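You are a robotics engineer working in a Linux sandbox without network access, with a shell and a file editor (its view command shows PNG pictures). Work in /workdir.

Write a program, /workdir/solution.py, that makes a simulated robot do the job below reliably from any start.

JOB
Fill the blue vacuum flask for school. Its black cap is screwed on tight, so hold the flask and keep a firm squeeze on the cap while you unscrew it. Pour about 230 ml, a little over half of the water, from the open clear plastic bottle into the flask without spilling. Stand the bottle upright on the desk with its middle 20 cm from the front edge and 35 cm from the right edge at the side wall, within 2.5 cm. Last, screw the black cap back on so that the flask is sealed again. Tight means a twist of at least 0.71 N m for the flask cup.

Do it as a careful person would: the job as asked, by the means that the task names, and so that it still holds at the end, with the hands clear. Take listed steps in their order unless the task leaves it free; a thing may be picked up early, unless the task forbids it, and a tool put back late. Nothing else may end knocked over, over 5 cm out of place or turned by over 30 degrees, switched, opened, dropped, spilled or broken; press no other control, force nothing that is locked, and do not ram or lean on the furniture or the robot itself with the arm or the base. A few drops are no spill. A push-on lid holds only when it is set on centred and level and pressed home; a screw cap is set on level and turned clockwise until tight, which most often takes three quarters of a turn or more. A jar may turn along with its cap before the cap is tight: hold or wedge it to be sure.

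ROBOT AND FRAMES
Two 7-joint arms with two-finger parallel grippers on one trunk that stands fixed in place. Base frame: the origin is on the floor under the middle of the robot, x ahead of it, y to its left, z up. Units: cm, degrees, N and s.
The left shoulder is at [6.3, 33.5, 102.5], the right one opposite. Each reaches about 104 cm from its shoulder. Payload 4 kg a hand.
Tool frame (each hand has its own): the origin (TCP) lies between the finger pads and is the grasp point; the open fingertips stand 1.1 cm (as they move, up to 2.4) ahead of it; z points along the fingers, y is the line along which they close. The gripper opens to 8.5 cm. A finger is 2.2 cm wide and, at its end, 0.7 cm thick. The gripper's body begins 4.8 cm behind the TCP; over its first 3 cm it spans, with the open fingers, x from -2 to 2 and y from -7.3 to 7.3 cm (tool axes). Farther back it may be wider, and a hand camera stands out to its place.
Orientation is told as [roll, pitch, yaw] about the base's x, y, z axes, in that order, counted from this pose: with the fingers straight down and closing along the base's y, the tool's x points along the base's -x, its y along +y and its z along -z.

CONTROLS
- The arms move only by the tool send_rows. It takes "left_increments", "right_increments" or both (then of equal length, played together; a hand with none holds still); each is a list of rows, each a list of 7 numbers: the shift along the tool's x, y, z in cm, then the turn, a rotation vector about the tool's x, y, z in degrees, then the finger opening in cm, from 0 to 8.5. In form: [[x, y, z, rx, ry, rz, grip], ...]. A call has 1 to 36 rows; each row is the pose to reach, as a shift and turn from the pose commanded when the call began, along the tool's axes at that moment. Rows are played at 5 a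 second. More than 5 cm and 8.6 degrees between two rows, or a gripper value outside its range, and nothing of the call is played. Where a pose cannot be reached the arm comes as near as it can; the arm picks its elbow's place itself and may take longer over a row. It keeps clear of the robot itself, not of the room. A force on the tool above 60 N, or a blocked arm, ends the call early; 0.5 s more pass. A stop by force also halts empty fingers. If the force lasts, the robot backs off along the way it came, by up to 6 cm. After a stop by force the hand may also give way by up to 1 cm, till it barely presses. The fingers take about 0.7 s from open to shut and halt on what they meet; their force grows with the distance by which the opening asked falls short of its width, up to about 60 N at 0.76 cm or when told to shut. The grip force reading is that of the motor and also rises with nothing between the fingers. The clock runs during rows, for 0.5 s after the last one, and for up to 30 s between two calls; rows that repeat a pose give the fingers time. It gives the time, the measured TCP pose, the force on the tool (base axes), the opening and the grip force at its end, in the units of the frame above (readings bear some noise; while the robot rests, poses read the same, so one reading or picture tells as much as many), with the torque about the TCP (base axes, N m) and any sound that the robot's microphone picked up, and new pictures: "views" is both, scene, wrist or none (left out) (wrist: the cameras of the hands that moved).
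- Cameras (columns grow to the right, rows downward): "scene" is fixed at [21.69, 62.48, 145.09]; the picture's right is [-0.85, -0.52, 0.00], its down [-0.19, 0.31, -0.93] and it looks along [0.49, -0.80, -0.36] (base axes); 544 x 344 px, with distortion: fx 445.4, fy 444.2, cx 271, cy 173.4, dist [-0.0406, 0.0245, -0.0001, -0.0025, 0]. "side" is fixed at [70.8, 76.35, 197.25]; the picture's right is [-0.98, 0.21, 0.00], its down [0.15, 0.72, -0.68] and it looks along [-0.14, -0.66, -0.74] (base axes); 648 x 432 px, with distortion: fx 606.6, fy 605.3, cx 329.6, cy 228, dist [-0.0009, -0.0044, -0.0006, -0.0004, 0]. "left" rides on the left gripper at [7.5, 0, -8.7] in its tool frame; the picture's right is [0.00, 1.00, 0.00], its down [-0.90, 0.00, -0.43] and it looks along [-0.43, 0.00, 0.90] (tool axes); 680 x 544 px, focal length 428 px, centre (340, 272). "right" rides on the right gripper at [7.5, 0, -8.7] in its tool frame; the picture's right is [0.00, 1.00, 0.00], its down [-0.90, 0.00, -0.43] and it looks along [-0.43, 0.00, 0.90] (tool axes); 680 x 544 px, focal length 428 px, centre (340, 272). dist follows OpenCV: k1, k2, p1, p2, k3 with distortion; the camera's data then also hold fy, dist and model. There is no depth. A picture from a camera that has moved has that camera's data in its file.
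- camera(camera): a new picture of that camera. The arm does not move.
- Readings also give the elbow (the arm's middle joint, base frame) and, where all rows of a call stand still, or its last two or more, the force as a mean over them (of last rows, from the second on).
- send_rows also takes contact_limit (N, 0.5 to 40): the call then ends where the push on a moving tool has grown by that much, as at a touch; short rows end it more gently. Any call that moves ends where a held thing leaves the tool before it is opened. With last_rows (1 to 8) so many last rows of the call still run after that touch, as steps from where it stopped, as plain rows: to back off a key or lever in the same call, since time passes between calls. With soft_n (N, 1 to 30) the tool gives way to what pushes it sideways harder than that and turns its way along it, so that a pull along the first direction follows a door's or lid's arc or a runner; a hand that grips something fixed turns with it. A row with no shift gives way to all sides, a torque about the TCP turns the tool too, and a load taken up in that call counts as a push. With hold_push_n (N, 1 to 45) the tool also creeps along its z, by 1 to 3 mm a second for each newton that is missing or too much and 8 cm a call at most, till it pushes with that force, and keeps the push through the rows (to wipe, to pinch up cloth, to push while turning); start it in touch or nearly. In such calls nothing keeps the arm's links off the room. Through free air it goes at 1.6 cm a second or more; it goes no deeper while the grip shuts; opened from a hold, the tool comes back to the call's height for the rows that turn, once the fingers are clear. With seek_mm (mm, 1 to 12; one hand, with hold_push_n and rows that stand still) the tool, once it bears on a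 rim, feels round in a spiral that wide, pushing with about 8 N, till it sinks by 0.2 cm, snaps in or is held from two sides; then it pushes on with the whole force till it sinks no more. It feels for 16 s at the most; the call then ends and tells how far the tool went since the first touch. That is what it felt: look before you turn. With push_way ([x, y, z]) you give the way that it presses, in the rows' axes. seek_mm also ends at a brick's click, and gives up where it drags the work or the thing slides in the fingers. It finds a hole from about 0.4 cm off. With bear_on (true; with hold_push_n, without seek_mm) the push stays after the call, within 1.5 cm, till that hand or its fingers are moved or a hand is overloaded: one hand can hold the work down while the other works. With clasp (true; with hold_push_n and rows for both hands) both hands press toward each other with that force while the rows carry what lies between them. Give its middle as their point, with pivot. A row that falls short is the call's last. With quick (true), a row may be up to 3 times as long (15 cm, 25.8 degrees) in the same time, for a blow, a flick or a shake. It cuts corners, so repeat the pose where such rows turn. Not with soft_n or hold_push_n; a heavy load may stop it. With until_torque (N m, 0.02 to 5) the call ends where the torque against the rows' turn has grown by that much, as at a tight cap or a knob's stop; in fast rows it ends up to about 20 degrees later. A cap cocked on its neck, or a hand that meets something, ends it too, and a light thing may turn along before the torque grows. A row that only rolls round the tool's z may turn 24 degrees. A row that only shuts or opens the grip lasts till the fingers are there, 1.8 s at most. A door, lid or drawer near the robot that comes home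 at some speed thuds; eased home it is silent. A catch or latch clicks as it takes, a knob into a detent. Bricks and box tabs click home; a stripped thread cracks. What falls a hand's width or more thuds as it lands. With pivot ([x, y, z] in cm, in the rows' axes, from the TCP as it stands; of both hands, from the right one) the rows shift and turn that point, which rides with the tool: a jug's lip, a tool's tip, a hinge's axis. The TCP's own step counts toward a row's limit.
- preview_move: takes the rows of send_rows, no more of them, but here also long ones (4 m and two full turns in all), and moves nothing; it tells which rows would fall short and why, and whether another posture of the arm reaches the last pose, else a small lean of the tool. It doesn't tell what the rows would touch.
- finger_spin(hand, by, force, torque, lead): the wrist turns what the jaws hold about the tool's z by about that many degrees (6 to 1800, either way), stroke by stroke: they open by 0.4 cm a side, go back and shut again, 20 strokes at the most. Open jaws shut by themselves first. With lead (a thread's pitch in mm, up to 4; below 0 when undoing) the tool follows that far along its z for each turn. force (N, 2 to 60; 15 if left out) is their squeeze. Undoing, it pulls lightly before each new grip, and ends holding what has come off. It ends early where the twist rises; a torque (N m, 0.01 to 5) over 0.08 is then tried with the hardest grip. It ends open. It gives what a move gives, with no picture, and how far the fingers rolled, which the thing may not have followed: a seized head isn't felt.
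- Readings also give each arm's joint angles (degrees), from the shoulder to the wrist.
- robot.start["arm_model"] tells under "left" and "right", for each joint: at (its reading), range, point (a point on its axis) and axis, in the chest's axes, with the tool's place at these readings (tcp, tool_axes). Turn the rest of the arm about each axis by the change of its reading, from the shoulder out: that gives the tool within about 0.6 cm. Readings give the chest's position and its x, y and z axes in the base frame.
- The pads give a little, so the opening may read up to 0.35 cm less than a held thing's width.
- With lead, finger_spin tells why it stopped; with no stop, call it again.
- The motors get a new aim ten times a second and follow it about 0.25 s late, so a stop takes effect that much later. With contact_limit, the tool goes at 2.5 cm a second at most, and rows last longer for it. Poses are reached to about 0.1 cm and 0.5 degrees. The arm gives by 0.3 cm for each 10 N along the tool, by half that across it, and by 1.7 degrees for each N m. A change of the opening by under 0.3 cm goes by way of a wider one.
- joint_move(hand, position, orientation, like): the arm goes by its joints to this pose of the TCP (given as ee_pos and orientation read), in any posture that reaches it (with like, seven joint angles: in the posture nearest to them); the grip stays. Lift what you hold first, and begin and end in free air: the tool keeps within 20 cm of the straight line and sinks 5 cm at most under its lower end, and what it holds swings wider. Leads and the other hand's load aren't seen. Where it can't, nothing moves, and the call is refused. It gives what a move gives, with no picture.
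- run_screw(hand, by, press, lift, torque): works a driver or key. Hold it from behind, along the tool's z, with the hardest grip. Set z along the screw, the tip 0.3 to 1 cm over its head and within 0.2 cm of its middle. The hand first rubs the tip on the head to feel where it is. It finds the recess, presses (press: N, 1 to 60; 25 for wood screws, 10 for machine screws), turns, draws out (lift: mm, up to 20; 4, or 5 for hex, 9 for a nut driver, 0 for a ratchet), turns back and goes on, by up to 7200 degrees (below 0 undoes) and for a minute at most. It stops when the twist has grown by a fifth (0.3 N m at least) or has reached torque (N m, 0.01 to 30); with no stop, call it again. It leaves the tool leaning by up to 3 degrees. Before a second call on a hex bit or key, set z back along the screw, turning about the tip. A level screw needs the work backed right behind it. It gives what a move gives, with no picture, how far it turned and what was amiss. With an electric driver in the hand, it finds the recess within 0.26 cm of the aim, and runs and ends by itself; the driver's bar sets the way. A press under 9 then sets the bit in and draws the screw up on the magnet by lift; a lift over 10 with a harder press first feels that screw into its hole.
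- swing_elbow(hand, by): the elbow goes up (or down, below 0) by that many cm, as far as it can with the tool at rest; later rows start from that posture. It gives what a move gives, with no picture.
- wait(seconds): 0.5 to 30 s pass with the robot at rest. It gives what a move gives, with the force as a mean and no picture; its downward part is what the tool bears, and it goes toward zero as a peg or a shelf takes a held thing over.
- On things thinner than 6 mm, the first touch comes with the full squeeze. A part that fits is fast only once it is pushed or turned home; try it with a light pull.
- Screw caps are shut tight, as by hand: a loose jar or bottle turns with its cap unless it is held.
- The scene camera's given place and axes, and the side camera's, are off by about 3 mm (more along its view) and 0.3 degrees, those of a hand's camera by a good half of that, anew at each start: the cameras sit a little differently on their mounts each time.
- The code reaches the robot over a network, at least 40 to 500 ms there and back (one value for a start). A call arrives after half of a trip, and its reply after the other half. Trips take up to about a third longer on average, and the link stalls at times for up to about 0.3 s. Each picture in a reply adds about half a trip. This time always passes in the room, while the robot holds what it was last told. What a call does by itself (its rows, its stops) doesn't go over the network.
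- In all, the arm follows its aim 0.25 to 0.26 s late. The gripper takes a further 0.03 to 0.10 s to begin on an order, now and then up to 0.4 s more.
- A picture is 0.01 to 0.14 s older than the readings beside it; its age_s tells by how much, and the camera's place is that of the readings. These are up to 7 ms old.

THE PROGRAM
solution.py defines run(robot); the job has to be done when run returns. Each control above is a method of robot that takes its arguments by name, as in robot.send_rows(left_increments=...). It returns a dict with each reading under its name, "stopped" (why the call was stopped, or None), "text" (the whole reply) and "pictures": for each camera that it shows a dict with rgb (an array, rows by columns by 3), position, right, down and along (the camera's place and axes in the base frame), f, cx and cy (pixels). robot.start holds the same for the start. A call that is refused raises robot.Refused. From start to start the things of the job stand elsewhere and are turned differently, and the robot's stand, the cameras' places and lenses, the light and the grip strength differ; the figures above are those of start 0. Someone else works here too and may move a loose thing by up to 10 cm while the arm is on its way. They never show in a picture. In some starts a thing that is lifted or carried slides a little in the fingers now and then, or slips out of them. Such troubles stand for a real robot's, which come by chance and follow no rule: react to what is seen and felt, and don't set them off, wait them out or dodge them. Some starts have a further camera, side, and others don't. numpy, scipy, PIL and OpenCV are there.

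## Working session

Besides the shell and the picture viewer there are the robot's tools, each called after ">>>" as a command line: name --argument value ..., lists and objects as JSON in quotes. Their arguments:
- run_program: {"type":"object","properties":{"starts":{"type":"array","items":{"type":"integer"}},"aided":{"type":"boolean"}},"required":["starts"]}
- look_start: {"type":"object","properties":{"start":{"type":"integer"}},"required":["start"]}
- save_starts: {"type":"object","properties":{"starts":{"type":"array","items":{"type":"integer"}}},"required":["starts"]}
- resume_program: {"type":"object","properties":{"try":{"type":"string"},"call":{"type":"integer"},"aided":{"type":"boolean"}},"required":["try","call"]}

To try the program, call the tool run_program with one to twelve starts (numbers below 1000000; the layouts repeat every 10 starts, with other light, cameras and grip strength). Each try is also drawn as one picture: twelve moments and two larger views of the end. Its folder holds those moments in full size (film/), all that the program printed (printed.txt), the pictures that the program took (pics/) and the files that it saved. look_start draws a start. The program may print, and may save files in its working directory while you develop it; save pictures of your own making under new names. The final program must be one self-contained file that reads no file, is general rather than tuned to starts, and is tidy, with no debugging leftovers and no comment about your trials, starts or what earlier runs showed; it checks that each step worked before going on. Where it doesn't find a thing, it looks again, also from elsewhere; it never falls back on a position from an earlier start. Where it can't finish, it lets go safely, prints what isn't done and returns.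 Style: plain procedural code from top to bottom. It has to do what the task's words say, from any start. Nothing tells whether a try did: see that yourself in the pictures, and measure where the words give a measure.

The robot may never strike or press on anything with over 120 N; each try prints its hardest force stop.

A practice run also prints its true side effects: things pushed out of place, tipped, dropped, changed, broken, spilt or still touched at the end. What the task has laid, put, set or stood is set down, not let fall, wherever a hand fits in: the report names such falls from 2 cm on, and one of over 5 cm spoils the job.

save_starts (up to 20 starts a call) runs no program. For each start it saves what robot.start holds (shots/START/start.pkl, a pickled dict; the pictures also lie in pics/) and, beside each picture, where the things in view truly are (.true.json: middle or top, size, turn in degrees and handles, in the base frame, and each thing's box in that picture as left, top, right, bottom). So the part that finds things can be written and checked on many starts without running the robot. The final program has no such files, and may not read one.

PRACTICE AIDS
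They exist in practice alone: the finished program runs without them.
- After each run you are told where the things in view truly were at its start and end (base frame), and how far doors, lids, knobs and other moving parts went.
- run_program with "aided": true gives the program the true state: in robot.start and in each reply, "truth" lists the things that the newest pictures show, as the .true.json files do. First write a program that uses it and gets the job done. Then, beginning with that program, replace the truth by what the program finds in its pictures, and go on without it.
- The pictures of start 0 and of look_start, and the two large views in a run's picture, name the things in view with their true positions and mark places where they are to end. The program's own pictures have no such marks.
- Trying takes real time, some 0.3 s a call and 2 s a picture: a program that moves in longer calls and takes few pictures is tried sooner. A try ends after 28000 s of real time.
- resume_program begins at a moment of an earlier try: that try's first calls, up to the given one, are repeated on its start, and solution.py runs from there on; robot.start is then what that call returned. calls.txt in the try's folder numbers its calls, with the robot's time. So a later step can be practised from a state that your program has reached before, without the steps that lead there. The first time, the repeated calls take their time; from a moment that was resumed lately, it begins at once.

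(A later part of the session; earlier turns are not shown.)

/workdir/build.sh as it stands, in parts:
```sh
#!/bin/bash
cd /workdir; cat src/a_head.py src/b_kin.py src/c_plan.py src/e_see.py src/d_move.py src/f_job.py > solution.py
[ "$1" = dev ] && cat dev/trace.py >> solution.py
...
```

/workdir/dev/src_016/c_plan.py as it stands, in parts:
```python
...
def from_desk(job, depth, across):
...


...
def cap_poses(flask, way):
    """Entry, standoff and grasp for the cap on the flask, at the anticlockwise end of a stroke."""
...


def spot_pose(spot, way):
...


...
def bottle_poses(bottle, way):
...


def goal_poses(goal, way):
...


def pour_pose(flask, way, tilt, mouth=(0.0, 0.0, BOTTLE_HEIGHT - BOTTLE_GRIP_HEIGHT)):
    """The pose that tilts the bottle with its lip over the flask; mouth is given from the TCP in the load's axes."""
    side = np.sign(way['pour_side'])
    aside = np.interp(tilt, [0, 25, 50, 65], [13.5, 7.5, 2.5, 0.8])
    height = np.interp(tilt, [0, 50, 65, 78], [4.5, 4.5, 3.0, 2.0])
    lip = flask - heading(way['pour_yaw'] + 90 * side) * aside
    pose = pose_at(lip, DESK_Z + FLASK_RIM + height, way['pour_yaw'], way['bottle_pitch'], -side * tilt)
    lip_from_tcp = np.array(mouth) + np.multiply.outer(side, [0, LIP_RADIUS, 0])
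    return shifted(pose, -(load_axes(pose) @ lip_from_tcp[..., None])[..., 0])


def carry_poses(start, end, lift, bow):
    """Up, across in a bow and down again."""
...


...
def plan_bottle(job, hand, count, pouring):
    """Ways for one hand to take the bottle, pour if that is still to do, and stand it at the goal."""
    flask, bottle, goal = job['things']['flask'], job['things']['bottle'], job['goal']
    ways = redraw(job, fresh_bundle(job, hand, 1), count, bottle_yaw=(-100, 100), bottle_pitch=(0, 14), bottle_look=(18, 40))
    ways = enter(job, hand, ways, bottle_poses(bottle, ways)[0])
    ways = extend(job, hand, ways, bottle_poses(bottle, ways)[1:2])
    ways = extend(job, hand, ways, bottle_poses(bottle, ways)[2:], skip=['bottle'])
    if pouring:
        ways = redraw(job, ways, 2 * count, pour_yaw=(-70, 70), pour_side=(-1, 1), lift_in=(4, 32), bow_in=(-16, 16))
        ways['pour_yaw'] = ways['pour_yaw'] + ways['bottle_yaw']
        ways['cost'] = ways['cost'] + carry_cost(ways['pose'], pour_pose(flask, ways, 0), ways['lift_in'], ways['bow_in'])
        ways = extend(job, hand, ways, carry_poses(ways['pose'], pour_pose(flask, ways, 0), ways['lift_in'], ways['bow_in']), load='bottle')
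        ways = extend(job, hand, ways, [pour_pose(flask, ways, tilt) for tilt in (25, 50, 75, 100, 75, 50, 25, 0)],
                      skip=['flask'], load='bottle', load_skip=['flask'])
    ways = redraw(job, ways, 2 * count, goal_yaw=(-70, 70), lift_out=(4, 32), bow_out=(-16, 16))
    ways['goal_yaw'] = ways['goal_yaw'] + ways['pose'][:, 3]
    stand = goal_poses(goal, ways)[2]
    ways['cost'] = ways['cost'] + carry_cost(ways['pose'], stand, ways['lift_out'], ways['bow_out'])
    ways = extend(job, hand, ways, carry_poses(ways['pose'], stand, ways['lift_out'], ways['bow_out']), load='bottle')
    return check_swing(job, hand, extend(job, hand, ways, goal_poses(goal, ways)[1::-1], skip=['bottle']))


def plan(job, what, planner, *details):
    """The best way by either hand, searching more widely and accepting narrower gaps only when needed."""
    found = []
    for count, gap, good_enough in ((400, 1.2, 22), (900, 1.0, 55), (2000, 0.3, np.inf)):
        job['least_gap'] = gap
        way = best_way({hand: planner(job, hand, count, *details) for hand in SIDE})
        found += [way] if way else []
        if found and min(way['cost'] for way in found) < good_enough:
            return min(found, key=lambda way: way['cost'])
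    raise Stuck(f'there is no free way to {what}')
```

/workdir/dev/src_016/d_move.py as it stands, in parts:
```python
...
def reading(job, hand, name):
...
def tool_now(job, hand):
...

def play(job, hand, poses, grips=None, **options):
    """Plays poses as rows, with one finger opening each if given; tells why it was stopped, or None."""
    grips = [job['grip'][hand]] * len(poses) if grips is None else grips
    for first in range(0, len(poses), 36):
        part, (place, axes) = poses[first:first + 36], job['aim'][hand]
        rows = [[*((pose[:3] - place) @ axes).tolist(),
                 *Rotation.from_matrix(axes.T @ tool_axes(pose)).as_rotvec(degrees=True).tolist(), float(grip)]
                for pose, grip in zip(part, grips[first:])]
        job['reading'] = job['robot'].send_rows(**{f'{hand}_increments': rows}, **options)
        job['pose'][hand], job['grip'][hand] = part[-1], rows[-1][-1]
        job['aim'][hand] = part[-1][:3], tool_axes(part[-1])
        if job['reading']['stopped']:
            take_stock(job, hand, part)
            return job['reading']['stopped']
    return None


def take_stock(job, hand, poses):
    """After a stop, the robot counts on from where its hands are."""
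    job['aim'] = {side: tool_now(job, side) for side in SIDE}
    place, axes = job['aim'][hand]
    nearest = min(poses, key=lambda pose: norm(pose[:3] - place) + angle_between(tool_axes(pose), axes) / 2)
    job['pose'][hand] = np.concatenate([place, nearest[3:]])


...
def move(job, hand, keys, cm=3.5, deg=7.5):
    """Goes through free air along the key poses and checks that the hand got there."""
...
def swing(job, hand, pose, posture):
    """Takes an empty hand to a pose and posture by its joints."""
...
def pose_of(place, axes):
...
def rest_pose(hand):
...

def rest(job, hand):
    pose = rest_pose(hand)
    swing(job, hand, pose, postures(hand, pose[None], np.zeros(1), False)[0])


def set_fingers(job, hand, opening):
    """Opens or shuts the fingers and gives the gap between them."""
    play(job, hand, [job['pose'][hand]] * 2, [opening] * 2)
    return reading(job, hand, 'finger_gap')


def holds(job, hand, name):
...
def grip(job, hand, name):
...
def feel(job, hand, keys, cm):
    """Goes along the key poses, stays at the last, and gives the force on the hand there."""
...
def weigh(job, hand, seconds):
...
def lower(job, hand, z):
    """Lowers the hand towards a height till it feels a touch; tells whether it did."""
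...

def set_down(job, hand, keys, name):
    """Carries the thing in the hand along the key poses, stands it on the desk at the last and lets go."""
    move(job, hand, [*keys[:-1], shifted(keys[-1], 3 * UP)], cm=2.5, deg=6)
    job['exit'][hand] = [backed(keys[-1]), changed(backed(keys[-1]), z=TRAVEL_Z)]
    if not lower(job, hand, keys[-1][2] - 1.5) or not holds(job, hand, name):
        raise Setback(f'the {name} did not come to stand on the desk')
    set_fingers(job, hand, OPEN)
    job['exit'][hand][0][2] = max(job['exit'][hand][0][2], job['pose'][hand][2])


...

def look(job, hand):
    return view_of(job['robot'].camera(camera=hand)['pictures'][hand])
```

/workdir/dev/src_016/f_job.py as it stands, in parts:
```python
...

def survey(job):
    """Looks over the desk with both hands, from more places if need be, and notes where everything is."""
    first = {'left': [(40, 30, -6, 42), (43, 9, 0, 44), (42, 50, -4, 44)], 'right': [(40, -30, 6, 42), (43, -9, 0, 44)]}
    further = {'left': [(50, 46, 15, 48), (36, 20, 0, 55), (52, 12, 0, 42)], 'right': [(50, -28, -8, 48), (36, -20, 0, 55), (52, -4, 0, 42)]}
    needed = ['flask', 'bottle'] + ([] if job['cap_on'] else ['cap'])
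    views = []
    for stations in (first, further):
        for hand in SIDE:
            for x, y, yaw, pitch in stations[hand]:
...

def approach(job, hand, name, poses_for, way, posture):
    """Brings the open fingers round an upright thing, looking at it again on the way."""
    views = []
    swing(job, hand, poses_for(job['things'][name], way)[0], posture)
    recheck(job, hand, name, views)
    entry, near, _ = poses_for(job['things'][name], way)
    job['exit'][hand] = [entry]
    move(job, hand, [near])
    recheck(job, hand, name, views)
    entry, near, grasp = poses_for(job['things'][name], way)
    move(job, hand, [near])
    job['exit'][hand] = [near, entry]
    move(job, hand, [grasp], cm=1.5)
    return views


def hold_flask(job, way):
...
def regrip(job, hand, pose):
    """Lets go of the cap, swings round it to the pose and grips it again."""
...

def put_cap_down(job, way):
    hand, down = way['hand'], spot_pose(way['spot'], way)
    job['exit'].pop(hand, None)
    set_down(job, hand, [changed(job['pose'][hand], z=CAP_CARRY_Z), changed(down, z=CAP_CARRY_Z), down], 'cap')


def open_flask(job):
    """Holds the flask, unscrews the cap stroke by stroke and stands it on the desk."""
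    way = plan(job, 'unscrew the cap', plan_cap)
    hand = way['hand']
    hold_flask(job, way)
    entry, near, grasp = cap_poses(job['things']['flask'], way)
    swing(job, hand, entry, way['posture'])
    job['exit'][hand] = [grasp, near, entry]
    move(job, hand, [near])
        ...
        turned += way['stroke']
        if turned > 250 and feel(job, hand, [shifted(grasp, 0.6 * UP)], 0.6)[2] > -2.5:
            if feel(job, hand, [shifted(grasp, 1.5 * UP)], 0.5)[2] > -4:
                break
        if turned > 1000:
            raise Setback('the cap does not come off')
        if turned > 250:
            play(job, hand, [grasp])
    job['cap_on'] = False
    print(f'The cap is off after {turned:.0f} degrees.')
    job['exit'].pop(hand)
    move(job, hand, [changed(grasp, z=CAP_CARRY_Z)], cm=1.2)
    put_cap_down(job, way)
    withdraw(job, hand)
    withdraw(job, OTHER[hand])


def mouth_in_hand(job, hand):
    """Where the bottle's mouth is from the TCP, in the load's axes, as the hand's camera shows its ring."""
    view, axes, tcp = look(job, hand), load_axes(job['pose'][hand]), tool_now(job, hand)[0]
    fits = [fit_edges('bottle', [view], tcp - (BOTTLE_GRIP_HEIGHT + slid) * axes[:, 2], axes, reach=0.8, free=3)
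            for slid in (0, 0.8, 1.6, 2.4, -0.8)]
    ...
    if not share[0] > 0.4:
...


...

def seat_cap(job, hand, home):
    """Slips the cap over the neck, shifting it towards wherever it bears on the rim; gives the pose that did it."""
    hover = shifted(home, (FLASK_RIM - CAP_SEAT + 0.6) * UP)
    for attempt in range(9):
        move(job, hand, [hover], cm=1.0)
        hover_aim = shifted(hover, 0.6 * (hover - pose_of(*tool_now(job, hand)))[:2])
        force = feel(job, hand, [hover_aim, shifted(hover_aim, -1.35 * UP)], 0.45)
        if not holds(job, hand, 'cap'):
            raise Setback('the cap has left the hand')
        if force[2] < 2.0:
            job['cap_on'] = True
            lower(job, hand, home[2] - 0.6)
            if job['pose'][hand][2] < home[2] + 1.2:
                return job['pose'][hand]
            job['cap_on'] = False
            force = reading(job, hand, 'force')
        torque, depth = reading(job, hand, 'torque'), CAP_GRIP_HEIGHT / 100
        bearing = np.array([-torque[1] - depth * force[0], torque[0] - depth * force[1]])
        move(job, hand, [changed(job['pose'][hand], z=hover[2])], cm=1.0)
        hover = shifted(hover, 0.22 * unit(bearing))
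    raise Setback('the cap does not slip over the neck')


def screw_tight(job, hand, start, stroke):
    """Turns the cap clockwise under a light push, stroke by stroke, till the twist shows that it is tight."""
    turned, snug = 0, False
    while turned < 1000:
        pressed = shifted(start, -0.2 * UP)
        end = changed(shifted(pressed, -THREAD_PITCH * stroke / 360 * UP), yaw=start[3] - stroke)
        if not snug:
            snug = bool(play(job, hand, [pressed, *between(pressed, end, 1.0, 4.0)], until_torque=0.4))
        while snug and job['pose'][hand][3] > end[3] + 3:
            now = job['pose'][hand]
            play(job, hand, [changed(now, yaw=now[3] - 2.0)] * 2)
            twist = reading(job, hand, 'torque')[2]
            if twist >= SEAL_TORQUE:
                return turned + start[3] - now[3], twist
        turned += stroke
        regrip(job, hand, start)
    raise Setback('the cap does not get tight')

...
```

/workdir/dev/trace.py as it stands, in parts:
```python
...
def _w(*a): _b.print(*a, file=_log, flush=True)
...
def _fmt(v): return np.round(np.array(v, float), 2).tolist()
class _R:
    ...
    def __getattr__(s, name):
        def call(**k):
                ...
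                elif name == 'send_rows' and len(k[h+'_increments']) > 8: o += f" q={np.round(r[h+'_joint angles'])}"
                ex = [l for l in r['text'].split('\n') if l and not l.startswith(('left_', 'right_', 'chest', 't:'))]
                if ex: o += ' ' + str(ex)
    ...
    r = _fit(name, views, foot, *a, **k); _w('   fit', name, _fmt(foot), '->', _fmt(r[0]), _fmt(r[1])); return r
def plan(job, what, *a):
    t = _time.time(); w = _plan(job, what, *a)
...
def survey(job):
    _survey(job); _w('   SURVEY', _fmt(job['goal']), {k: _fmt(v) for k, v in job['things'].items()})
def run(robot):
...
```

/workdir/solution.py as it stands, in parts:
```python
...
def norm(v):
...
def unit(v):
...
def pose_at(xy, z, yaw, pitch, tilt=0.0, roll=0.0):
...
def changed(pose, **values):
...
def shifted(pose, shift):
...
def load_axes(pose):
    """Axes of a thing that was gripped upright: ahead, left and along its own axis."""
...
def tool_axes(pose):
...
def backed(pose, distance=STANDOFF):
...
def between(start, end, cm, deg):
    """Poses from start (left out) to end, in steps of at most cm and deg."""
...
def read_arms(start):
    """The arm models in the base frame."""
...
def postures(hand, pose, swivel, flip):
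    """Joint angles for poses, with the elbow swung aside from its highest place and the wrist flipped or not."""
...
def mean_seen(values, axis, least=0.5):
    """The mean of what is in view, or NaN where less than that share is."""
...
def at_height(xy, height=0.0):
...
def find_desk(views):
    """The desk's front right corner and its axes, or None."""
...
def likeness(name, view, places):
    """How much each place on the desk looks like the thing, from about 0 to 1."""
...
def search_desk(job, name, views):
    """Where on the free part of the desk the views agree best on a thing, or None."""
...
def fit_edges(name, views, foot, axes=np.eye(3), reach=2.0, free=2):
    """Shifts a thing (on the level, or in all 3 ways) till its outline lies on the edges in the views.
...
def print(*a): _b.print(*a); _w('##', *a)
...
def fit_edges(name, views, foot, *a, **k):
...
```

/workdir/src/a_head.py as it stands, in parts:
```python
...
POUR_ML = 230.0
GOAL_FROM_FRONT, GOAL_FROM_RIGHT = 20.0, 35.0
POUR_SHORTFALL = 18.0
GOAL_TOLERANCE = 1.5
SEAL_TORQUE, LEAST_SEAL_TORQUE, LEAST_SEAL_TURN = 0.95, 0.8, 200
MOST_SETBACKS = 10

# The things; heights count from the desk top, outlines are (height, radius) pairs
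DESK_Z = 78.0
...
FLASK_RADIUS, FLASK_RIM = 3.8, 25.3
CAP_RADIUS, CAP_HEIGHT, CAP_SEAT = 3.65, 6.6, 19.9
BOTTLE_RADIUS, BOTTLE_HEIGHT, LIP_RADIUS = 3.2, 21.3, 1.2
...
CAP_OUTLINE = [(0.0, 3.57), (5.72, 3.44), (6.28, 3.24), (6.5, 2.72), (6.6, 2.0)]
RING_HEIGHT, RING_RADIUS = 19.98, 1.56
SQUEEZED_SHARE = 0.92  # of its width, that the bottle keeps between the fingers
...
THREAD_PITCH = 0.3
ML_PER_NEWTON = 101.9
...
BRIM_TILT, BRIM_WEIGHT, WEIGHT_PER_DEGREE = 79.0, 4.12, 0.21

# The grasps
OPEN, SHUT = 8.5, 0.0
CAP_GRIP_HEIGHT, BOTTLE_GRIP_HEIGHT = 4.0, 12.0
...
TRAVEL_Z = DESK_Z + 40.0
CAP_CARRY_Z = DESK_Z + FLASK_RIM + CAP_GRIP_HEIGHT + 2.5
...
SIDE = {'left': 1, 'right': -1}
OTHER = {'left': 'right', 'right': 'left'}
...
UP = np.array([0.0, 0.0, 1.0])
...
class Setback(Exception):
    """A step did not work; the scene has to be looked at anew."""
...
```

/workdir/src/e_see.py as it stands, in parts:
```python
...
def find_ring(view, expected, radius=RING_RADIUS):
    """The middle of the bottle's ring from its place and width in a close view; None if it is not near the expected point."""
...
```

```bash
cd /workdir && sed -i 's/RING_HEIGHT, RING_RADIUS = 19.98, 1.56/RING_HEIGHT, RING_RADIUS = 19.9, 1.55/' src/a_head.py && python3 - <<'EOF'
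def sub(path, old, new, count=1):
    s=open(path).read(); assert s.count(old)>=1,(path,old); open(path,'w').write(s.replace(old,new,count))
def cut(path, a, b, new):
    s=open(path).read(); i=s.index(a); j=s.index(b,i) if b else len(s); open(path,'w').write(s[:i]+new+s[j:])
D='src/d_move.py'
cut(D,"def play(","def take_stock",'''def play(job, hand, poses, grips=None, **options):
    """Plays poses as rows, with one finger opening each if given; tells why it was stopped, or None."""
    grips = [job['grip'][hand]] * len(poses) if grips is None else grips
    for first in range(0, len(poses), 32):
        part, (place, axes) = poses[first:first + 32], job['aim'][hand]
        rows = np.array([[*(pose[:3] - place) @ axes, *Rotation.from_matrix(axes.T @ tool_axes(pose)).as_rotvec(degrees=True), opening]
                         for pose, opening in zip(part, grips[first:])])
        lead_in = int(max(norm(rows[0, :3]) / 4.8, norm(rows[0, 3:6]) / 8.4)) + 1
        rows = [rows[0] * ([k / lead_in] * 6 + [1]) for k in range(1, lead_in)] + list(rows)
        try:
            job['reading'] = job['robot'].send_rows(**{f'{hand}_increments': [row.tolist() for row in rows]}, **options)
        except job['robot'].Refused as refusal:
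            raise Setback(f'the {hand} arm cannot move so: {refusal}')
        job['pose'][hand], job['grip'][hand] = part[-1], rows[-1][-1]
        job['aim'][hand] = part[-1][:3], tool_axes(part[-1])
        if job['reading']['stopped']:
            take_stock(job, hand, part)
            return job['reading']['stopped']
    return None


''')
cut(D,"def rest(job","def set_fingers",'''def rest(job, hand):
    pose = rest_pose(hand)
    posture = postures(hand, pose[None], np.zeros(1), False)[0]
    try:
        swing(job, hand, pose, posture)
    except Setback:
        move(job, hand, [changed(job['pose'][hand], x=pose[0], y=pose[1], z=pose[2])])
        swing(job, hand, pose, posture)


''')
cut(D,"def set_down(","def look(",'''def carry(job, hand, keys):
    """Carries the thing in the hand along the key poses and notes the way back."""
    for key in keys:
        job['way_back'][hand].insert(0, job['pose'][hand])
        move(job, hand, [key], cm=2.5, deg=6)


def set_down(job, hand, keys):
    """Carries the thing in the hand along the key poses, stands it on the desk at the last and lets go."""
    name, now, stand = job['load'][hand], job['pose'][hand], keys[-1]
    move(job, hand, [changed(now, z=max(now[2], keys[0][2])), *keys[:-1], shifted(stand, 3.5 * UP)], cm=2.5, deg=6)
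    if not lower(job, hand, stand[2] - 2.0) or not holds(job, hand, name):
        raise Setback(f'the {name} did not come to stand on the desk')
    set_fingers(job, hand, OPEN)
    del job['load'][hand]
    near = backed(changed(stand, z=max(stand[2], job['pose'][hand][2])))
    job['exit'][hand] = [near, changed(near, z=TRAVEL_Z)]


def withdraw(job, hand):
    """Stands down what the hand still carries, lets go, backs out the way that is noted and brings the arm to rest."""
    if hand in job['load'] and holds(job, hand, job['load'][hand]):
        try:
            set_down(job, hand, job['way_back'][hand])
        except Setback:
            if holds(job, hand, job['load'][hand]):
                lower(job, hand, DESK_Z + CAP_GRIP_HEIGHT - 2.0)
    job['load'].pop(hand, None)
    if job['grip'][hand] != OPEN:
        set_fingers(job, hand, OPEN)
    now = job['pose'][hand]
    keys = job['exit'].pop(hand, None) or [changed(now, z=max(now[2], TRAVEL_Z))]
    if norm(now[:3] - rest_pose(hand)[:3]) > 0.5:
        move(job, hand, keys[:1], cm=2)
        move(job, hand, keys[1:] or keys)
        rest(job, hand)


def clear_hands(job):
    for hand in (job['worker'], OTHER[job['worker']]):
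        withdraw(job, hand)


''')
sub('src/c_plan.py',"            return min(found, key=lambda way: way['cost'])\n","            way = min(found, key=lambda way: way['cost'])\n            job['worker'] = way['hand']\n            return way\n")
sub('src/c_plan.py',"lift_in=(4, 32)","lift_in=(5, 32)"); sub('src/c_plan.py',"lift_out=(4, 32)","lift_out=(5, 32)")
sub('src/c_plan.py',"def pour_pose(flask, way, tilt, mouth=(0.0, 0.0, BOTTLE_HEIGHT - BOTTLE_GRIP_HEIGHT)):","def pour_pose(flask, way, tilt, mouth=(BOTTLE_HEIGHT - BOTTLE_GRIP_HEIGHT) * UP):")
F='src/f_job.py'
cut(F,"def survey(","def approach(",'''def find_things(job, views):
    """Notes where the things stand and whether the cap is on; gives the names of those that are needed but not found."""
    job['things'] = {}
    for name in ('mug', 'lid', 'flask', 'bottle'):
        place = search_desk(job, name, views)
        if place is not None and name in ('flask', 'bottle'):
            foot, shares = fit_edges(name, views, at_height(place))
            place = foot[:2] if (shares > 0.5).any() else None
        if place is not None:
            job['things'][name] = place
    missing = [name for name in ('flask', 'bottle') if name not in job['things']]
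    if 'flask' in job['things']:
        job['cap_on'] = not mean_seen(np.array([likeness('neck', view, job['things']['flask'][None])[0] for view in views]), 0, 0.1) > 0.65
        place = None if job['cap_on'] else search_desk(job, 'cap', views)
        if place is not None:
            job['things']['cap'] = place
        elif not job['cap_on']:
            missing.append('cap')
    return missing


def survey(job):
    """Looks over the desk with both hands, from more places if need be, and notes where everything is."""
    first = {'left': [(43, 9, 0, 44), (42, 50, -4, 44)], 'right': [(43, -9, 0, 44)]}
    further = {'left': [(50, 46, 15, 48), (36, 20, 0, 55), (52, 12, 0, 42)], 'right': [(50, -28, -8, 48), (36, -20, 0, 55), (52, -4, 0, 42)]}
    views, missing = [look(job, hand) for hand in SIDE], ['desk']
    for stations in (first, further):
        for hand in SIDE:
            for x, y, yaw, pitch in stations[hand]:
                move(job, hand, [pose_at([x, y], TRAVEL_Z + 7, yaw, pitch)], cm=4.5)
                views.append(look(job, hand))
            move(job, hand, [rest_pose(hand)], cm=4.5)
        desk = None if 'goal' in job else find_desk(views)
        if desk is not None:
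            job['corner'], job['desk_axes'] = desk
            job['goal'] = from_desk(job, GOAL_FROM_FRONT, GOAL_FROM_RIGHT)
        if 'goal' in job:
            missing = find_things(job, views)
        if not missing:
            return
    raise Setback('not found: ' + ', '.join(missing))


def recheck(job, hand, name, views):
    """Takes one more picture and corrects the thing's place; fails if it is not about where it was."""
    views.append(look(job, hand))
    place = job['things'][name]
    if name == 'bottle' and len(views) > 1:
        found = find_ring(views[-1], at_height(place, RING_HEIGHT))
    else:
        foot, shares = fit_edges(name, views, at_height(place), reach=1.5)
        found = foot if shares[-1] > 0.4 else None
    if found is None or norm(found[:2] - place) > 2.0:
        raise Setback(f'the {name} is no longer where it was')
    job['things'][name] = found[:2]


''')
cut(F,"def put_cap_down(","def open_flask(",'''def take(job, hand, name, way_back):
    """Notes that the hand carries a thing from now on, and the way to a place where it can stand."""
    job['load'][hand], job['way_back'][hand] = name, way_back
    job['exit'].pop(hand, None)


def way_to_spot(spot, way):
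    down = spot_pose(spot, way)
    return [changed(down, z=CAP_CARRY_Z), down]


''')
cut(F,"    job['cap_on'] = False\n    print(f'The cap is off","def mouth_in_hand",'''    print(f'The cap is off after {turned:.0f} degrees.')
    take(job, hand, 'cap', way_to_spot(way['spot'], way))
    move(job, hand, [changed(grasp, z=CAP_CARRY_Z)], cm=1.2)
    set_down(job, hand, way_to_spot(way['spot'], way))


''')
cut(F,"def mouth_in_hand","def seat_cap",'''def mouth_in_hand(job, hand, view):
    """Where the bottle's mouth is from the TCP, in the load's axes, as the hand's view shows its ring."""
    axes, tcp = load_axes(job['pose'][hand]), tool_now(job, hand)[0]
    ring = find_ring(view, tcp + (RING_HEIGHT - BOTTLE_GRIP_HEIGHT) * axes[:, 2], RING_RADIUS * SQUEEZED_SHARE)
    if ring is None:
        raise Setback('the bottle does not sit in the hand as it should')
    return (ring - tcp) @ axes + (BOTTLE_HEIGHT - RING_HEIGHT) * UP


def tilt_bottle(job, way, tilt, step):
    """Tilts the bottle about its lip, by so many degrees a row."""
    hand = way['hand']
    start = abs(job['pose'][hand][5])
    tilts = np.linspace(start, tilt, int(abs(tilt - start) / step) + 2)[1:]
    stopped = play(job, hand, [pour_pose(job['things']['flask'], way, angle, job['mouth']) for angle in tilts])
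    if stopped:
        raise Setback(f'the {hand} hand was stopped: {stopped}')


def aim_lip(job, way):
    """Looks at the bottle's ring and the flask's rim, and brings the lip over the opening."""
    hand, flask = way['hand'], job['things']['flask']
    view = look(job, hand)
    neck, share = fit_edges('neck', [view], at_height(flask), reach=0.8)
    if not share[0] > 0.3 or norm(neck[:2] - flask) > 1.2:
        raise Setback('the flask is no longer where it was')
    job['things']['flask'], job['mouth'] = neck[:2], mouth_in_hand(job, hand, view)
    move(job, hand, [pour_pose(neck[:2], way, READY_TILT, job['mouth'])], cm=1)


def tilt_that_keeps(weight):
    return BRIM_TILT + (BRIM_WEIGHT - weight) / WEIGHT_PER_DEGREE


def pour(job, way):
    """Tilts the bottle over the flask till its loss of weight is the water asked for, and rights it again."""
    hand = way['hand']
    job['mouth'] = mouth_in_hand(job, hand, look(job, hand))
    try:
        tilt_bottle(job, way, READY_TILT, 6)
        weight = weigh(job, hand, 6)
        full = weight + job['poured'] / ML_PER_NEWTON
        tilt = tilt_that_keeps(full - POUR_ML / ML_PER_NEWTON) - 1.3
        for _ in range(3):
            aim_lip(job, way)
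            tilt_bottle(job, way, min(tilt_that_keeps(weight) - 1.5, tilt), 3)
            tilt_bottle(job, way, tilt, 0.3)
            for _ in range(8):
                job['poured'] = (full - weigh(job, hand, 1.8)) * ML_PER_NEWTON
                missing = POUR_ML - job['poured'] - RUN_ON_ML
                if missing < 0 or tilt >= MOST_TILT:
                    break
                tilt = min(tilt + np.clip(missing / 40, 0.25, 2.0), MOST_TILT)
                tilt_bottle(job, way, tilt, 0.4)
            tilt_bottle(job, way, READY_TILT, 5)
            weight = weigh(job, hand, 5)
            job['poured'] = (full - weight) * ML_PER_NEWTON
            if job['poured'] > POUR_ML - POUR_SHORTFALL:
                print(f'{job["poured"]:.0f} ml are in the flask.')
                return
        raise Setback('too little water has come out')
    finally:
        tilt_bottle(job, way, 0, 7)


def move_bottle(job):
    """Takes the bottle, pours if that is still to do, and stands it at the goal."""
    pouring = job['poured'] <= POUR_ML - POUR_SHORTFALL
    way = plan(job, 'handle the bottle', plan_bottle, pouring)
    hand = way['hand']
    recheck(job, hand, 'bottle', approach(job, hand, 'bottle', bottle_poses, way, way['posture']))
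    move(job, hand, [bottle_poses(job['things']['bottle'], way)[2]], cm=1)
    grip(job, hand, 'bottle')
    take(job, hand, 'bottle', [job['pose'][hand]])
    if pouring:
        carry(job, hand, carry_poses(job['pose'][hand], pour_pose(job['things']['flask'], way, 0), way['lift_in'], way['bow_in']))
        pour(job, way)
    entry, _, stand = goal_poses(job['goal'], way)
    carry(job, hand, carry_poses(job['pose'][hand], stand, way['lift_out'], way['bow_out'])[:-1])
    set_down(job, hand, [stand])
    job['exit'][hand][1] = entry


''')
cut(F,"def seat_cap",None,'''def seat_cap(job, hand, home):
    """Slips the cap over the neck, shifting it towards wherever it bears on the rim; gives the pose that did it."""
    hover = shifted(home, (FLASK_RIM - CAP_SEAT + 0.6) * UP)
    for _ in range(9):
        move(job, hand, [hover], cm=1.0)
        hover_aim = shifted(hover, 0.6 * (hover[:2] - tool_now(job, hand)[0][:2]))
        force = feel(job, hand, [hover_aim, shifted(hover_aim, -1.35 * UP)], 0.45)
        if force[2] < 2.0:
            lower(job, hand, home[2] - 0.6)
            force = reading(job, hand, 'force')
        if not holds(job, hand, 'cap'):
            raise Setback('the cap has left the hand')
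        if job['pose'][hand][2] < home[2] + 1.2:
            return job['pose'][hand]
        torque, depth = reading(job, hand, 'torque'), CAP_GRIP_HEIGHT / 100
        bearing = np.array([-torque[1] - depth * force[0], torque[0] - depth * force[1]])
        move(job, hand, [changed(job['pose'][hand], z=hover[2])], cm=1.0)
        hover = shifted(hover, 0.22 * unit(bearing))
    raise Setback('the cap does not slip over the neck')


def screw_tight(job, hand, start, stroke):
    """Turns the cap clockwise under a light push, stroke by stroke, till the twist shows that it is tight."""
    turned, snug, twist = 0, False, 0.0
    while turned < 1000:
        pressed = shifted(start, -0.2 * UP)
        end = changed(shifted(pressed, -THREAD_PITCH * stroke / 360 * UP), yaw=start[3] - stroke)
        if not snug:
            snug = bool(play(job, hand, [pressed, *between(pressed, end, 1.0, 4.0)], until_torque=0.4))
        firm_steps = 0
        while snug and job['pose'][hand][3] > end[3] + 3:
            now = job['pose'][hand]
            play(job, hand, [changed(now, yaw=now[3] - 2.0)] * 2)
            twist = reading(job, hand, 'torque')[2]
            firm_steps += twist >= LEAST_SEAL_TORQUE
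            if twist >= SEAL_TORQUE or firm_steps > 8:
                return turned + start[3] - now[3], twist
        turned += stroke
        regrip(job, hand, start)
    raise Setback('the cap does not get tight')


def fetch_cap(job, way, over):
    """Takes the cap from the desk to the pose over the flask; gives how far its middle lies from the TCP."""
    hand, down = way['hand'], spot_pose(job['things']['cap'], way)
    move(job, hand, [changed(backed(down, 5), z=CAP_CARRY_Z), backed(down)])
    recheck(job, hand, 'cap', [])
    down = spot_pose(job['things']['cap'], way)
    move(job, hand, [backed(down), down], cm=1.5)
    job['exit'][hand] = [backed(down), changed(backed(down), z=TRAVEL_Z)]
    grip(job, hand, 'cap')
    take(job, hand, 'cap', way_to_spot(job['things']['cap'], way))
    move(job, hand, [changed(down, z=CAP_CARRY_Z), over], cm=2.5, deg=6)
    view, expected = look(job, hand), tool_now(job, hand)[0] - CAP_GRIP_HEIGHT * UP
    foot, share = fit_edges('cap', [view], expected, reach=1.0, free=3)
    if not share[0] > 0.35 or norm(foot - expected) > 0.9:
        raise Setback('the cap has slid in the fingers')
    return (fit_edges('cap', [view], expected, reach=0.6)[0] - expected)[:2]


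def seal_flask(job):
    """Holds the flask, fetches the cap, sets it on level and screws it tight."""
    way = plan(job, 'screw the cap on', plan_cap)
    hand = way['hand']
    hold_flask(job, way)
    entry, near, grasp = cap_poses(job['things']['flask'], way)
    swing(job, hand, entry, way['posture'])
    over = changed(grasp, z=CAP_CARRY_Z)
    move(job, hand, [over])
    neck, share = fit_edges('neck', [look(job, hand)], at_height(job['things']['flask']), reach=0.8)
    if not share[0] > 0.3:
        raise Setback('the neck of the flask is not where it should be')
    grasp = seat_cap(job, hand, cap_poses(neck[:2] - fetch_cap(job, way, over), way)[2])
    del job['load'][hand]
    job['exit'][hand] = [grasp, near, entry]
    turned, twist = screw_tight(job, hand, grasp, way['stroke'])
    if turned < LEAST_SEAL_TURN:
        raise Setback('the cap got tight too soon to be on straight')
    job['sealed'] = True
    print(f'The cap is tight after {turned:.0f} degrees, with {twist:.2f} N m.')


def still_to_do(job):
    """What is left, as (words, step) pairs in their order."""
    dry = job['poured'] <= POUR_ML - POUR_SHORTFALL
    placed = 'bottle' in job['things'] and norm(job['things']['bottle'] - job['goal']) < GOAL_TOLERANCE
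    sealed = job['sealed'] and job['cap_on']
    steps = [(job['cap_on'] and not sealed, 'unscrew the cap', open_flask), (dry, 'pour the water', move_bottle),
             (not placed, 'stand the bottle at its place', move_bottle), (not sealed, 'screw the cap on', seal_flask)]
    return [(words, step) for needed, words, step in steps if needed]


def run(robot):
    job = {'robot': robot, 'reading': robot.start, 'arms': read_arms(robot.start), 'dice': np.random.default_rng(0),
           'worker': 'left', 'grip': dict.fromkeys(SIDE, OPEN), 'exit': {}, 'load': {}, 'way_back': {},
           'things': {}, 'cap_on': True, 'poured': 0.0, 'sealed': False}
    job['aim'] = {hand: tool_now(job, hand) for hand in SIDE}
    job['pose'] = {hand: pose_of(*job['aim'][hand]) for hand in SIDE}
    for _ in range(MOST_ROUNDS):
        try:
            clear_hands(job)
            survey(job)
            steps = still_to_do(job)
            if not steps:
                print('The job is done.')
                return
            steps[0][1](job)
        except Setback as setback:
            print(f'Setback: {setback}.')
        except Stuck as reason:
            print(f'Giving up: {reason}.')
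            break
    try:
        clear_hands(job)
    except Setback as setback:
        print(f'The hands are not clear: {setback}.')
    print('Not done: ' + (', '.join(words for words, _ in still_to_do(job)) or 'the last look') + '.')
''')
sub('src/a_head.py',"MOST_SETBACKS = 10\n","MOST_ROUNDS = 8\n")
sub('src/a_head.py',"\n# The grasps","READY_TILT, MOST_TILT, RUN_ON_ML = 62.0, 100.0, 16.0\n\n# The grasps")
EOF
cat build.sh; ./build.sh dev; python3 -m pyflakes solution.py 2>/dev/null | head; python3 -c "import ast;ast.parse(open('solution.py').read())"; sed -n '/^def open_flask/,/^def mouth_in_hand/p' src/f_job.py
```

```text
#!/bin/bash
cd /workdir; cat src/a_head.py src/b_kin.py src/c_plan.py src/e_see.py src/d_move.py src/f_job.py > solution.py
[ "$1" = dev ] && cat dev/trace.py >> solution.py
python -m pyflakes solution.py 2>/dev/null; python -c "import ast;ast.parse(open('/workdir/solution.py').read())"; wc -l solution.py
1203 solution.py
def open_flask(job):
    """Holds the flask, unscrews the cap stroke by stroke and stands it on the desk."""
    way = plan(job, 'unscrew the cap', plan_cap)
    hand = way['hand']
    hold_flask(job, way)
    entry, near, grasp = cap_poses(job['things']['flask'], way)
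    swing(job, hand, entry, way['posture'])
    job['exit'][hand] = [grasp, near, entry]
    move(job, hand, [near])
    move(job, hand, [grasp], cm=1.5)
    turned = 0
    while True:
        regrip(job, hand, changed(grasp, yaw=grasp[3] - way['stroke']))
        rise = THREAD_PITCH * way['stroke'] / 360 if turned < 400 else 0
        grasp = shifted(grasp, rise * UP)
        if play(job, hand, between(job['pose'][hand], grasp, 1.0, 7.0 if turned else 4.0)):
            raise Setback('the cap does not turn')
        turned += way['stroke']
        if turned > 250 and feel(job, hand, [shifted(grasp, 0.6 * UP)], 0.6)[2] > -2.5:
            if feel(job, hand, [shifted(grasp, 1.5 * UP)], 0.5)[2] > -4:
                break
        if turned > 1000:
            raise Setback('the cap does not come off')
        if turned > 250:
            play(job, hand, [grasp])
    print(f'The cap is off after {turned:.0f} degrees.')
    take(job, hand, 'cap', way_to_spot(way['spot'], way))
    move(job, hand, [changed(grasp, z=CAP_CARRY_Z)], cm=1.2)
    set_down(job, hand, way_to_spot(way['spot'], way))


def mouth_in_hand(job, hand, view):
```

```bash
cd /workdir && python3 - <<'EOF'
def sub(path, old, new, count=1):
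    s=open(path).read(); assert s.count(old)>=1,(path,old); open(path,'w').write(s.replace(old,new,count))
sub('src/f_job.py',"""    job['exit'][hand] = [grasp, near, entry]
    move(job, hand, [near])
    move(job, hand, [grasp], cm=1.5)
    turned = 0
""","""    move(job, hand, [near])
    job['exit'][hand] = [near, entry]
    move(job, hand, [grasp], cm=1.5)
    job['exit'][hand] = [grasp, near, entry]
    turned = 0
""")
sub('dev/trace.py',"def plan(job, what, *a):","""_ring = find_ring
def find_ring(view, expected, *a):
    r = _ring(view, expected, *a); _w('   ring', _fmt(expected), '->', None if r is None else _fmt(r - expected)); return r
def plan(job, what, *a):""")
sub('dev/trace.py',"if l and not l.startswith(('left_', 'right_', 'chest', 't:'))]","if l and not l.startswith(('left_', 'right_', 'chest', 't:', 'left joints', 'right joints'))]")
sub('dev/trace.py',"_w('   SURVEY', _fmt(job['goal']),","_w('   SURVEY', job['cap_on'], _fmt(job['goal']),")
EOF
./build.sh dev
```

```text
1207 solution.py
```

>>> run_program --starts '[52,54,55,57]' --aided true

```text
start 52: the program ran to its end; ended at 403 s after 163 calls; force stops 0; side effects: none; picture: runs/017_start52/film.png
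truly, at the start (base frame, cm): vacuum flask middle [61.1, -15.1, 90.6], turned -99.0 degrees; water bottle middle [80.2, -2.5, 88.6], turned -173.0 degrees; desk front strip top [70.5, 19.0, 78.0], turned -90.0 degrees; light switch rocker middle [21.3, -48.6, 129.3], turned to 7.0 degrees (shut -7.0, open 7.0); flask cup middle [61.1, -15.1, 101.2], turned -99.0 degrees
truly, at the end (base frame, cm): vacuum flask middle [61.3, -15.3, 90.6], turned -99.0 degrees; water bottle middle [76.8, -15.5, 88.6], turned -173.0 degrees; desk front strip top [70.5, 19.0, 78.0], turned -90.0 degrees; light switch rocker middle [21.3, -48.6, 129.3], turned to 7.0 degrees (shut -7.0, open 7.0); second light switch rocker middle [18.6, -48.6, 129.3], turned to 7.0 degrees (shut -7.0, open 7.0); flask cup middle [61.3, -15.3, 101.2], turned -87.0 degrees
truly, parts that move: light switch rocker turns from -7 (shut) to 7 (open) degrees: 7 at the start, 7 to 7 on the way, 7 at the end; top drawer unit drawer slides from 0 (shut) to 445 (open) mm: 0 at the start, 0 to 0 on the way, 0 at the end; backpack zip pull turns from 0 (shut) to 175 (open) degrees: 24.9 at the start, 24.9 to 24.9 on the way, 24.9 at the end; document case lid turns from 0 (shut) to 175 (open) degrees: -0 at the start, -0 to -0 on the way, -0 at the end; dark brown magazine cover turns from 0 (shut) to 180 (open) degrees: -0 at the start, -0 to -0 on the way, -0 at the end; white basketball magazine cover turns from 0 (shut) to 180 (open) degrees: -0 at the start, -0 to -0 on the way, -0 at the end; navy magazine cover turns from 0 (shut) to 180 (open) degrees: -0 at the start, -0 to -0 on the way, -0 at the end; thick reading book cover turns from 0 (shut) to 180 (open) degrees: -0 at the start, -0 to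 -0 on the way, -0 at the end
The cap is off after 385 degrees.
231 ml are in the flask.
The cap is tight after 356 degrees, with 0.99 N m.
The job is done.
real 998

start 54: the program ran to its end; ended at 427 s after 167 calls; force stops 0; side effects: none; picture: runs/017_start54/film.png
truly, at the start (base frame, cm): vacuum flask middle [64.1, 21.8, 90.6], turned 46.0 degrees; water bottle middle [56.3, 5.6, 88.6], turned 119.0 degrees; desk front strip top [65.5, 14.0, 78.0], turned -90.0 degrees; flask cup middle [64.1, 21.8, 101.2], turned 46.0 degrees
truly, at the end (base frame, cm): vacuum flask middle [64.2, 21.5, 90.6], turned 42.0 degrees; water bottle middle [71.0, -19.7, 88.6], turned 90.0 degrees; desk front strip top [65.5, 14.0, 78.0], turned -90.0 degrees; light switch rocker middle [16.3, -53.6, 129.3], turned to 7.0 degrees (shut -7.0, open 7.0); flask cup middle [64.2, 21.5, 101.2], turned 115.0 degrees; second light switch rocker middle [13.6, -53.6, 129.3], turned to 7.0 degrees (shut -7.0, open 7.0)
truly, parts that move: backpack zip pull turns from 0 (shut) to 175 (open) degrees: 24.9 at the start, 24.9 to 24.9 on the way, 24.9 at the end; document case lid turns from 0 (shut) to 175 (open) degrees: -0 at the start, -0 to -0 on the way, -0 at the end; green exercise book cover turns from 0 (shut) to 180 (open) degrees: -0 at the start, -0 to -0 on the way, -0 at the end; top drawer unit drawer slides from 0 (shut) to 445 (open) mm: 0 at the start, 0 to 0 on the way, 0 at the end; dark brown magazine cover turns from 0 (shut) to 180 (open) degrees: -0 at the start, -0 to -0 on the way, -0 at the end; white basketball magazine cover turns from 0 (shut) to 180 (open) degrees: -0 at the start, -0 to -0 on the way, -0 at the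 end; navy magazine cover turns from 0 (shut) to 180 (open) degrees: -0 at the start, -0 to -0 on the way, -0 at the end; thick reading book cover turns from 0 (shut) to 180 (open) degrees: -0 at the start, -0 to -0 on the way, -0 at the end
The cap is off after 378 degrees.
231 ml are in the flask.
The cap is tight after 354 degrees, with 0.95 N m.
The job is done.
real 1027

start 55: the program ran to its end; ended at 387 s after 165 calls; force stops 0; side effects: none; picture: runs/017_start55/film.png
truly, at the start (base frame, cm): vacuum flask middle [76.6, 22.0, 90.6], turned -154.0 degrees; water bottle middle [70.5, 6.4, 88.6], turned 62.0 degrees; desk front strip top [65.5, 19.0, 78.0], turned -90.0 degrees; light switch rocker middle [16.3, -48.6, 129.3], turned to 7.0 degrees (shut -7.0, open 7.0)
truly, at the end (base frame, cm): vacuum flask middle [76.7, 21.6, 90.6], turned -156.0 degrees; water bottle middle [71.9, -15.7, 88.6], turned 26.0 degrees; desk front strip top [65.5, 19.0, 78.0], turned -90.0 degrees; light switch rocker middle [16.3, -48.6, 129.3], turned to 7.0 degrees (shut -7.0, open 7.0); flask cup middle [76.7, 21.6, 101.2], turned -123.0 degrees
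truly, parts that move: light switch rocker turns from -7 (shut) to 7 (open) degrees: 7 at the start, 7 to 7 on the way, 7 at the end; backpack zip pull turns from 0 (shut) to 175 (open) degrees: 24.9 at the start, 24.9 to 24.9 on the way, 24.9 at the end; document case lid turns from 0 (shut) to 175 (open) degrees: -0 at the start, -0 to -0 on the way, -0 at the end; green exercise book cover turns from 0 (shut) to 180 (open) degrees: -0 at the start, -0 to -0 on the way, -0 at the end; top drawer unit drawer slides from 0 (shut) to 445 (open) mm: 0 at the start, 0 to 0 on the way, 0 at the end; dark brown magazine cover turns from 0 (shut) to 180 (open) degrees: -0 at the start, -0 to -0 on the way, -0 at the end; white basketball magazine cover turns from 0 (shut) to 180 (open) degrees: -0 at the start, -0 to -0 on the way, -0 at the end; navy magazine cover turns from 0 (shut) to 180 (open) degrees: -0 at the start, -0 to -0 on the way, -0 at the end
The cap is off after 393 degrees.
217 ml are in the flask.
The cap is tight after 350 degrees, with 0.96 N m.
The job is done.
real 931

start 57: the program ran to its end; ended at 446 s after 194 calls; force stops 0; side effects: none; picture: runs/017_start57/film.png
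truly, at the start (base frame, cm): vacuum flask middle [62.7, 41.0, 90.6], turned 46.0 degrees; water bottle middle [74.3, 21.8, 88.6], turned 113.0 degrees; desk front strip top [65.5, 19.0, 78.0], turned -90.0 degrees; flask cup middle [62.7, 41.0, 101.2], turned 46.0 degrees
truly, at the end (base frame, cm): vacuum flask middle [62.9, 41.0, 90.6], turned 46.0 degrees; water bottle middle [72.1, -15.5, 88.6], turned 80.0 degrees; desk front strip top [65.5, 19.0, 78.0], turned -90.0 degrees; light switch rocker middle [16.3, -48.6, 129.3], turned to 7.0 degrees (shut -7.0, open 7.0); second light switch rocker middle [13.6, -48.6, 129.3], turned to 7.0 degrees (shut -7.0, open 7.0); flask cup middle [62.9, 41.0, 101.2], turned 43.0 degrees
truly, parts that move: light switch rocker turns from -7 (shut) to 7 (open) degrees: 7 at the start, 7 to 7 on the way, 7 at the end; second light switch rocker turns from -7 (shut) to 7 (open) degrees: 7 at the start, 7 to 7 on the way, 7 at the end; backpack zip pull turns from 0 (shut) to 175 (open) degrees: 24.9 at the start, 24.9 to 24.9 on the way, 24.9 at the end; document case lid turns from 0 (shut) to 175 (open) degrees: -0 at the start, -0 to -0 on the way, -0 at the end; top drawer unit drawer slides from 0 (shut) to 445 (open) mm: 0 at the start, 0 to 0 on the way, 0 at the end; dark brown magazine cover turns from 0 (shut) to 180 (open) degrees: -0 at the start, -0 to -0 on the way, -0 at the end; white basketball magazine cover turns from 0 (shut) to 180 (open) degrees: -0 at the start, -0 to -0 on the way, -0 at the end; navy magazine cover turns from 0 (shut) to 180 (open) degrees: -0 at the start, -0 to -0 on the way, -0 at the end
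The cap is off after 387 degrees.
224 ml are in the flask.
Setback: the left hand was stopped: stopped in row 8 (left hand): the held thing left the tool; the commanded pose is now the measured one.
The cap is tight after 352 degrees, with 1.00 N m.
The job is done.
real 1068
```

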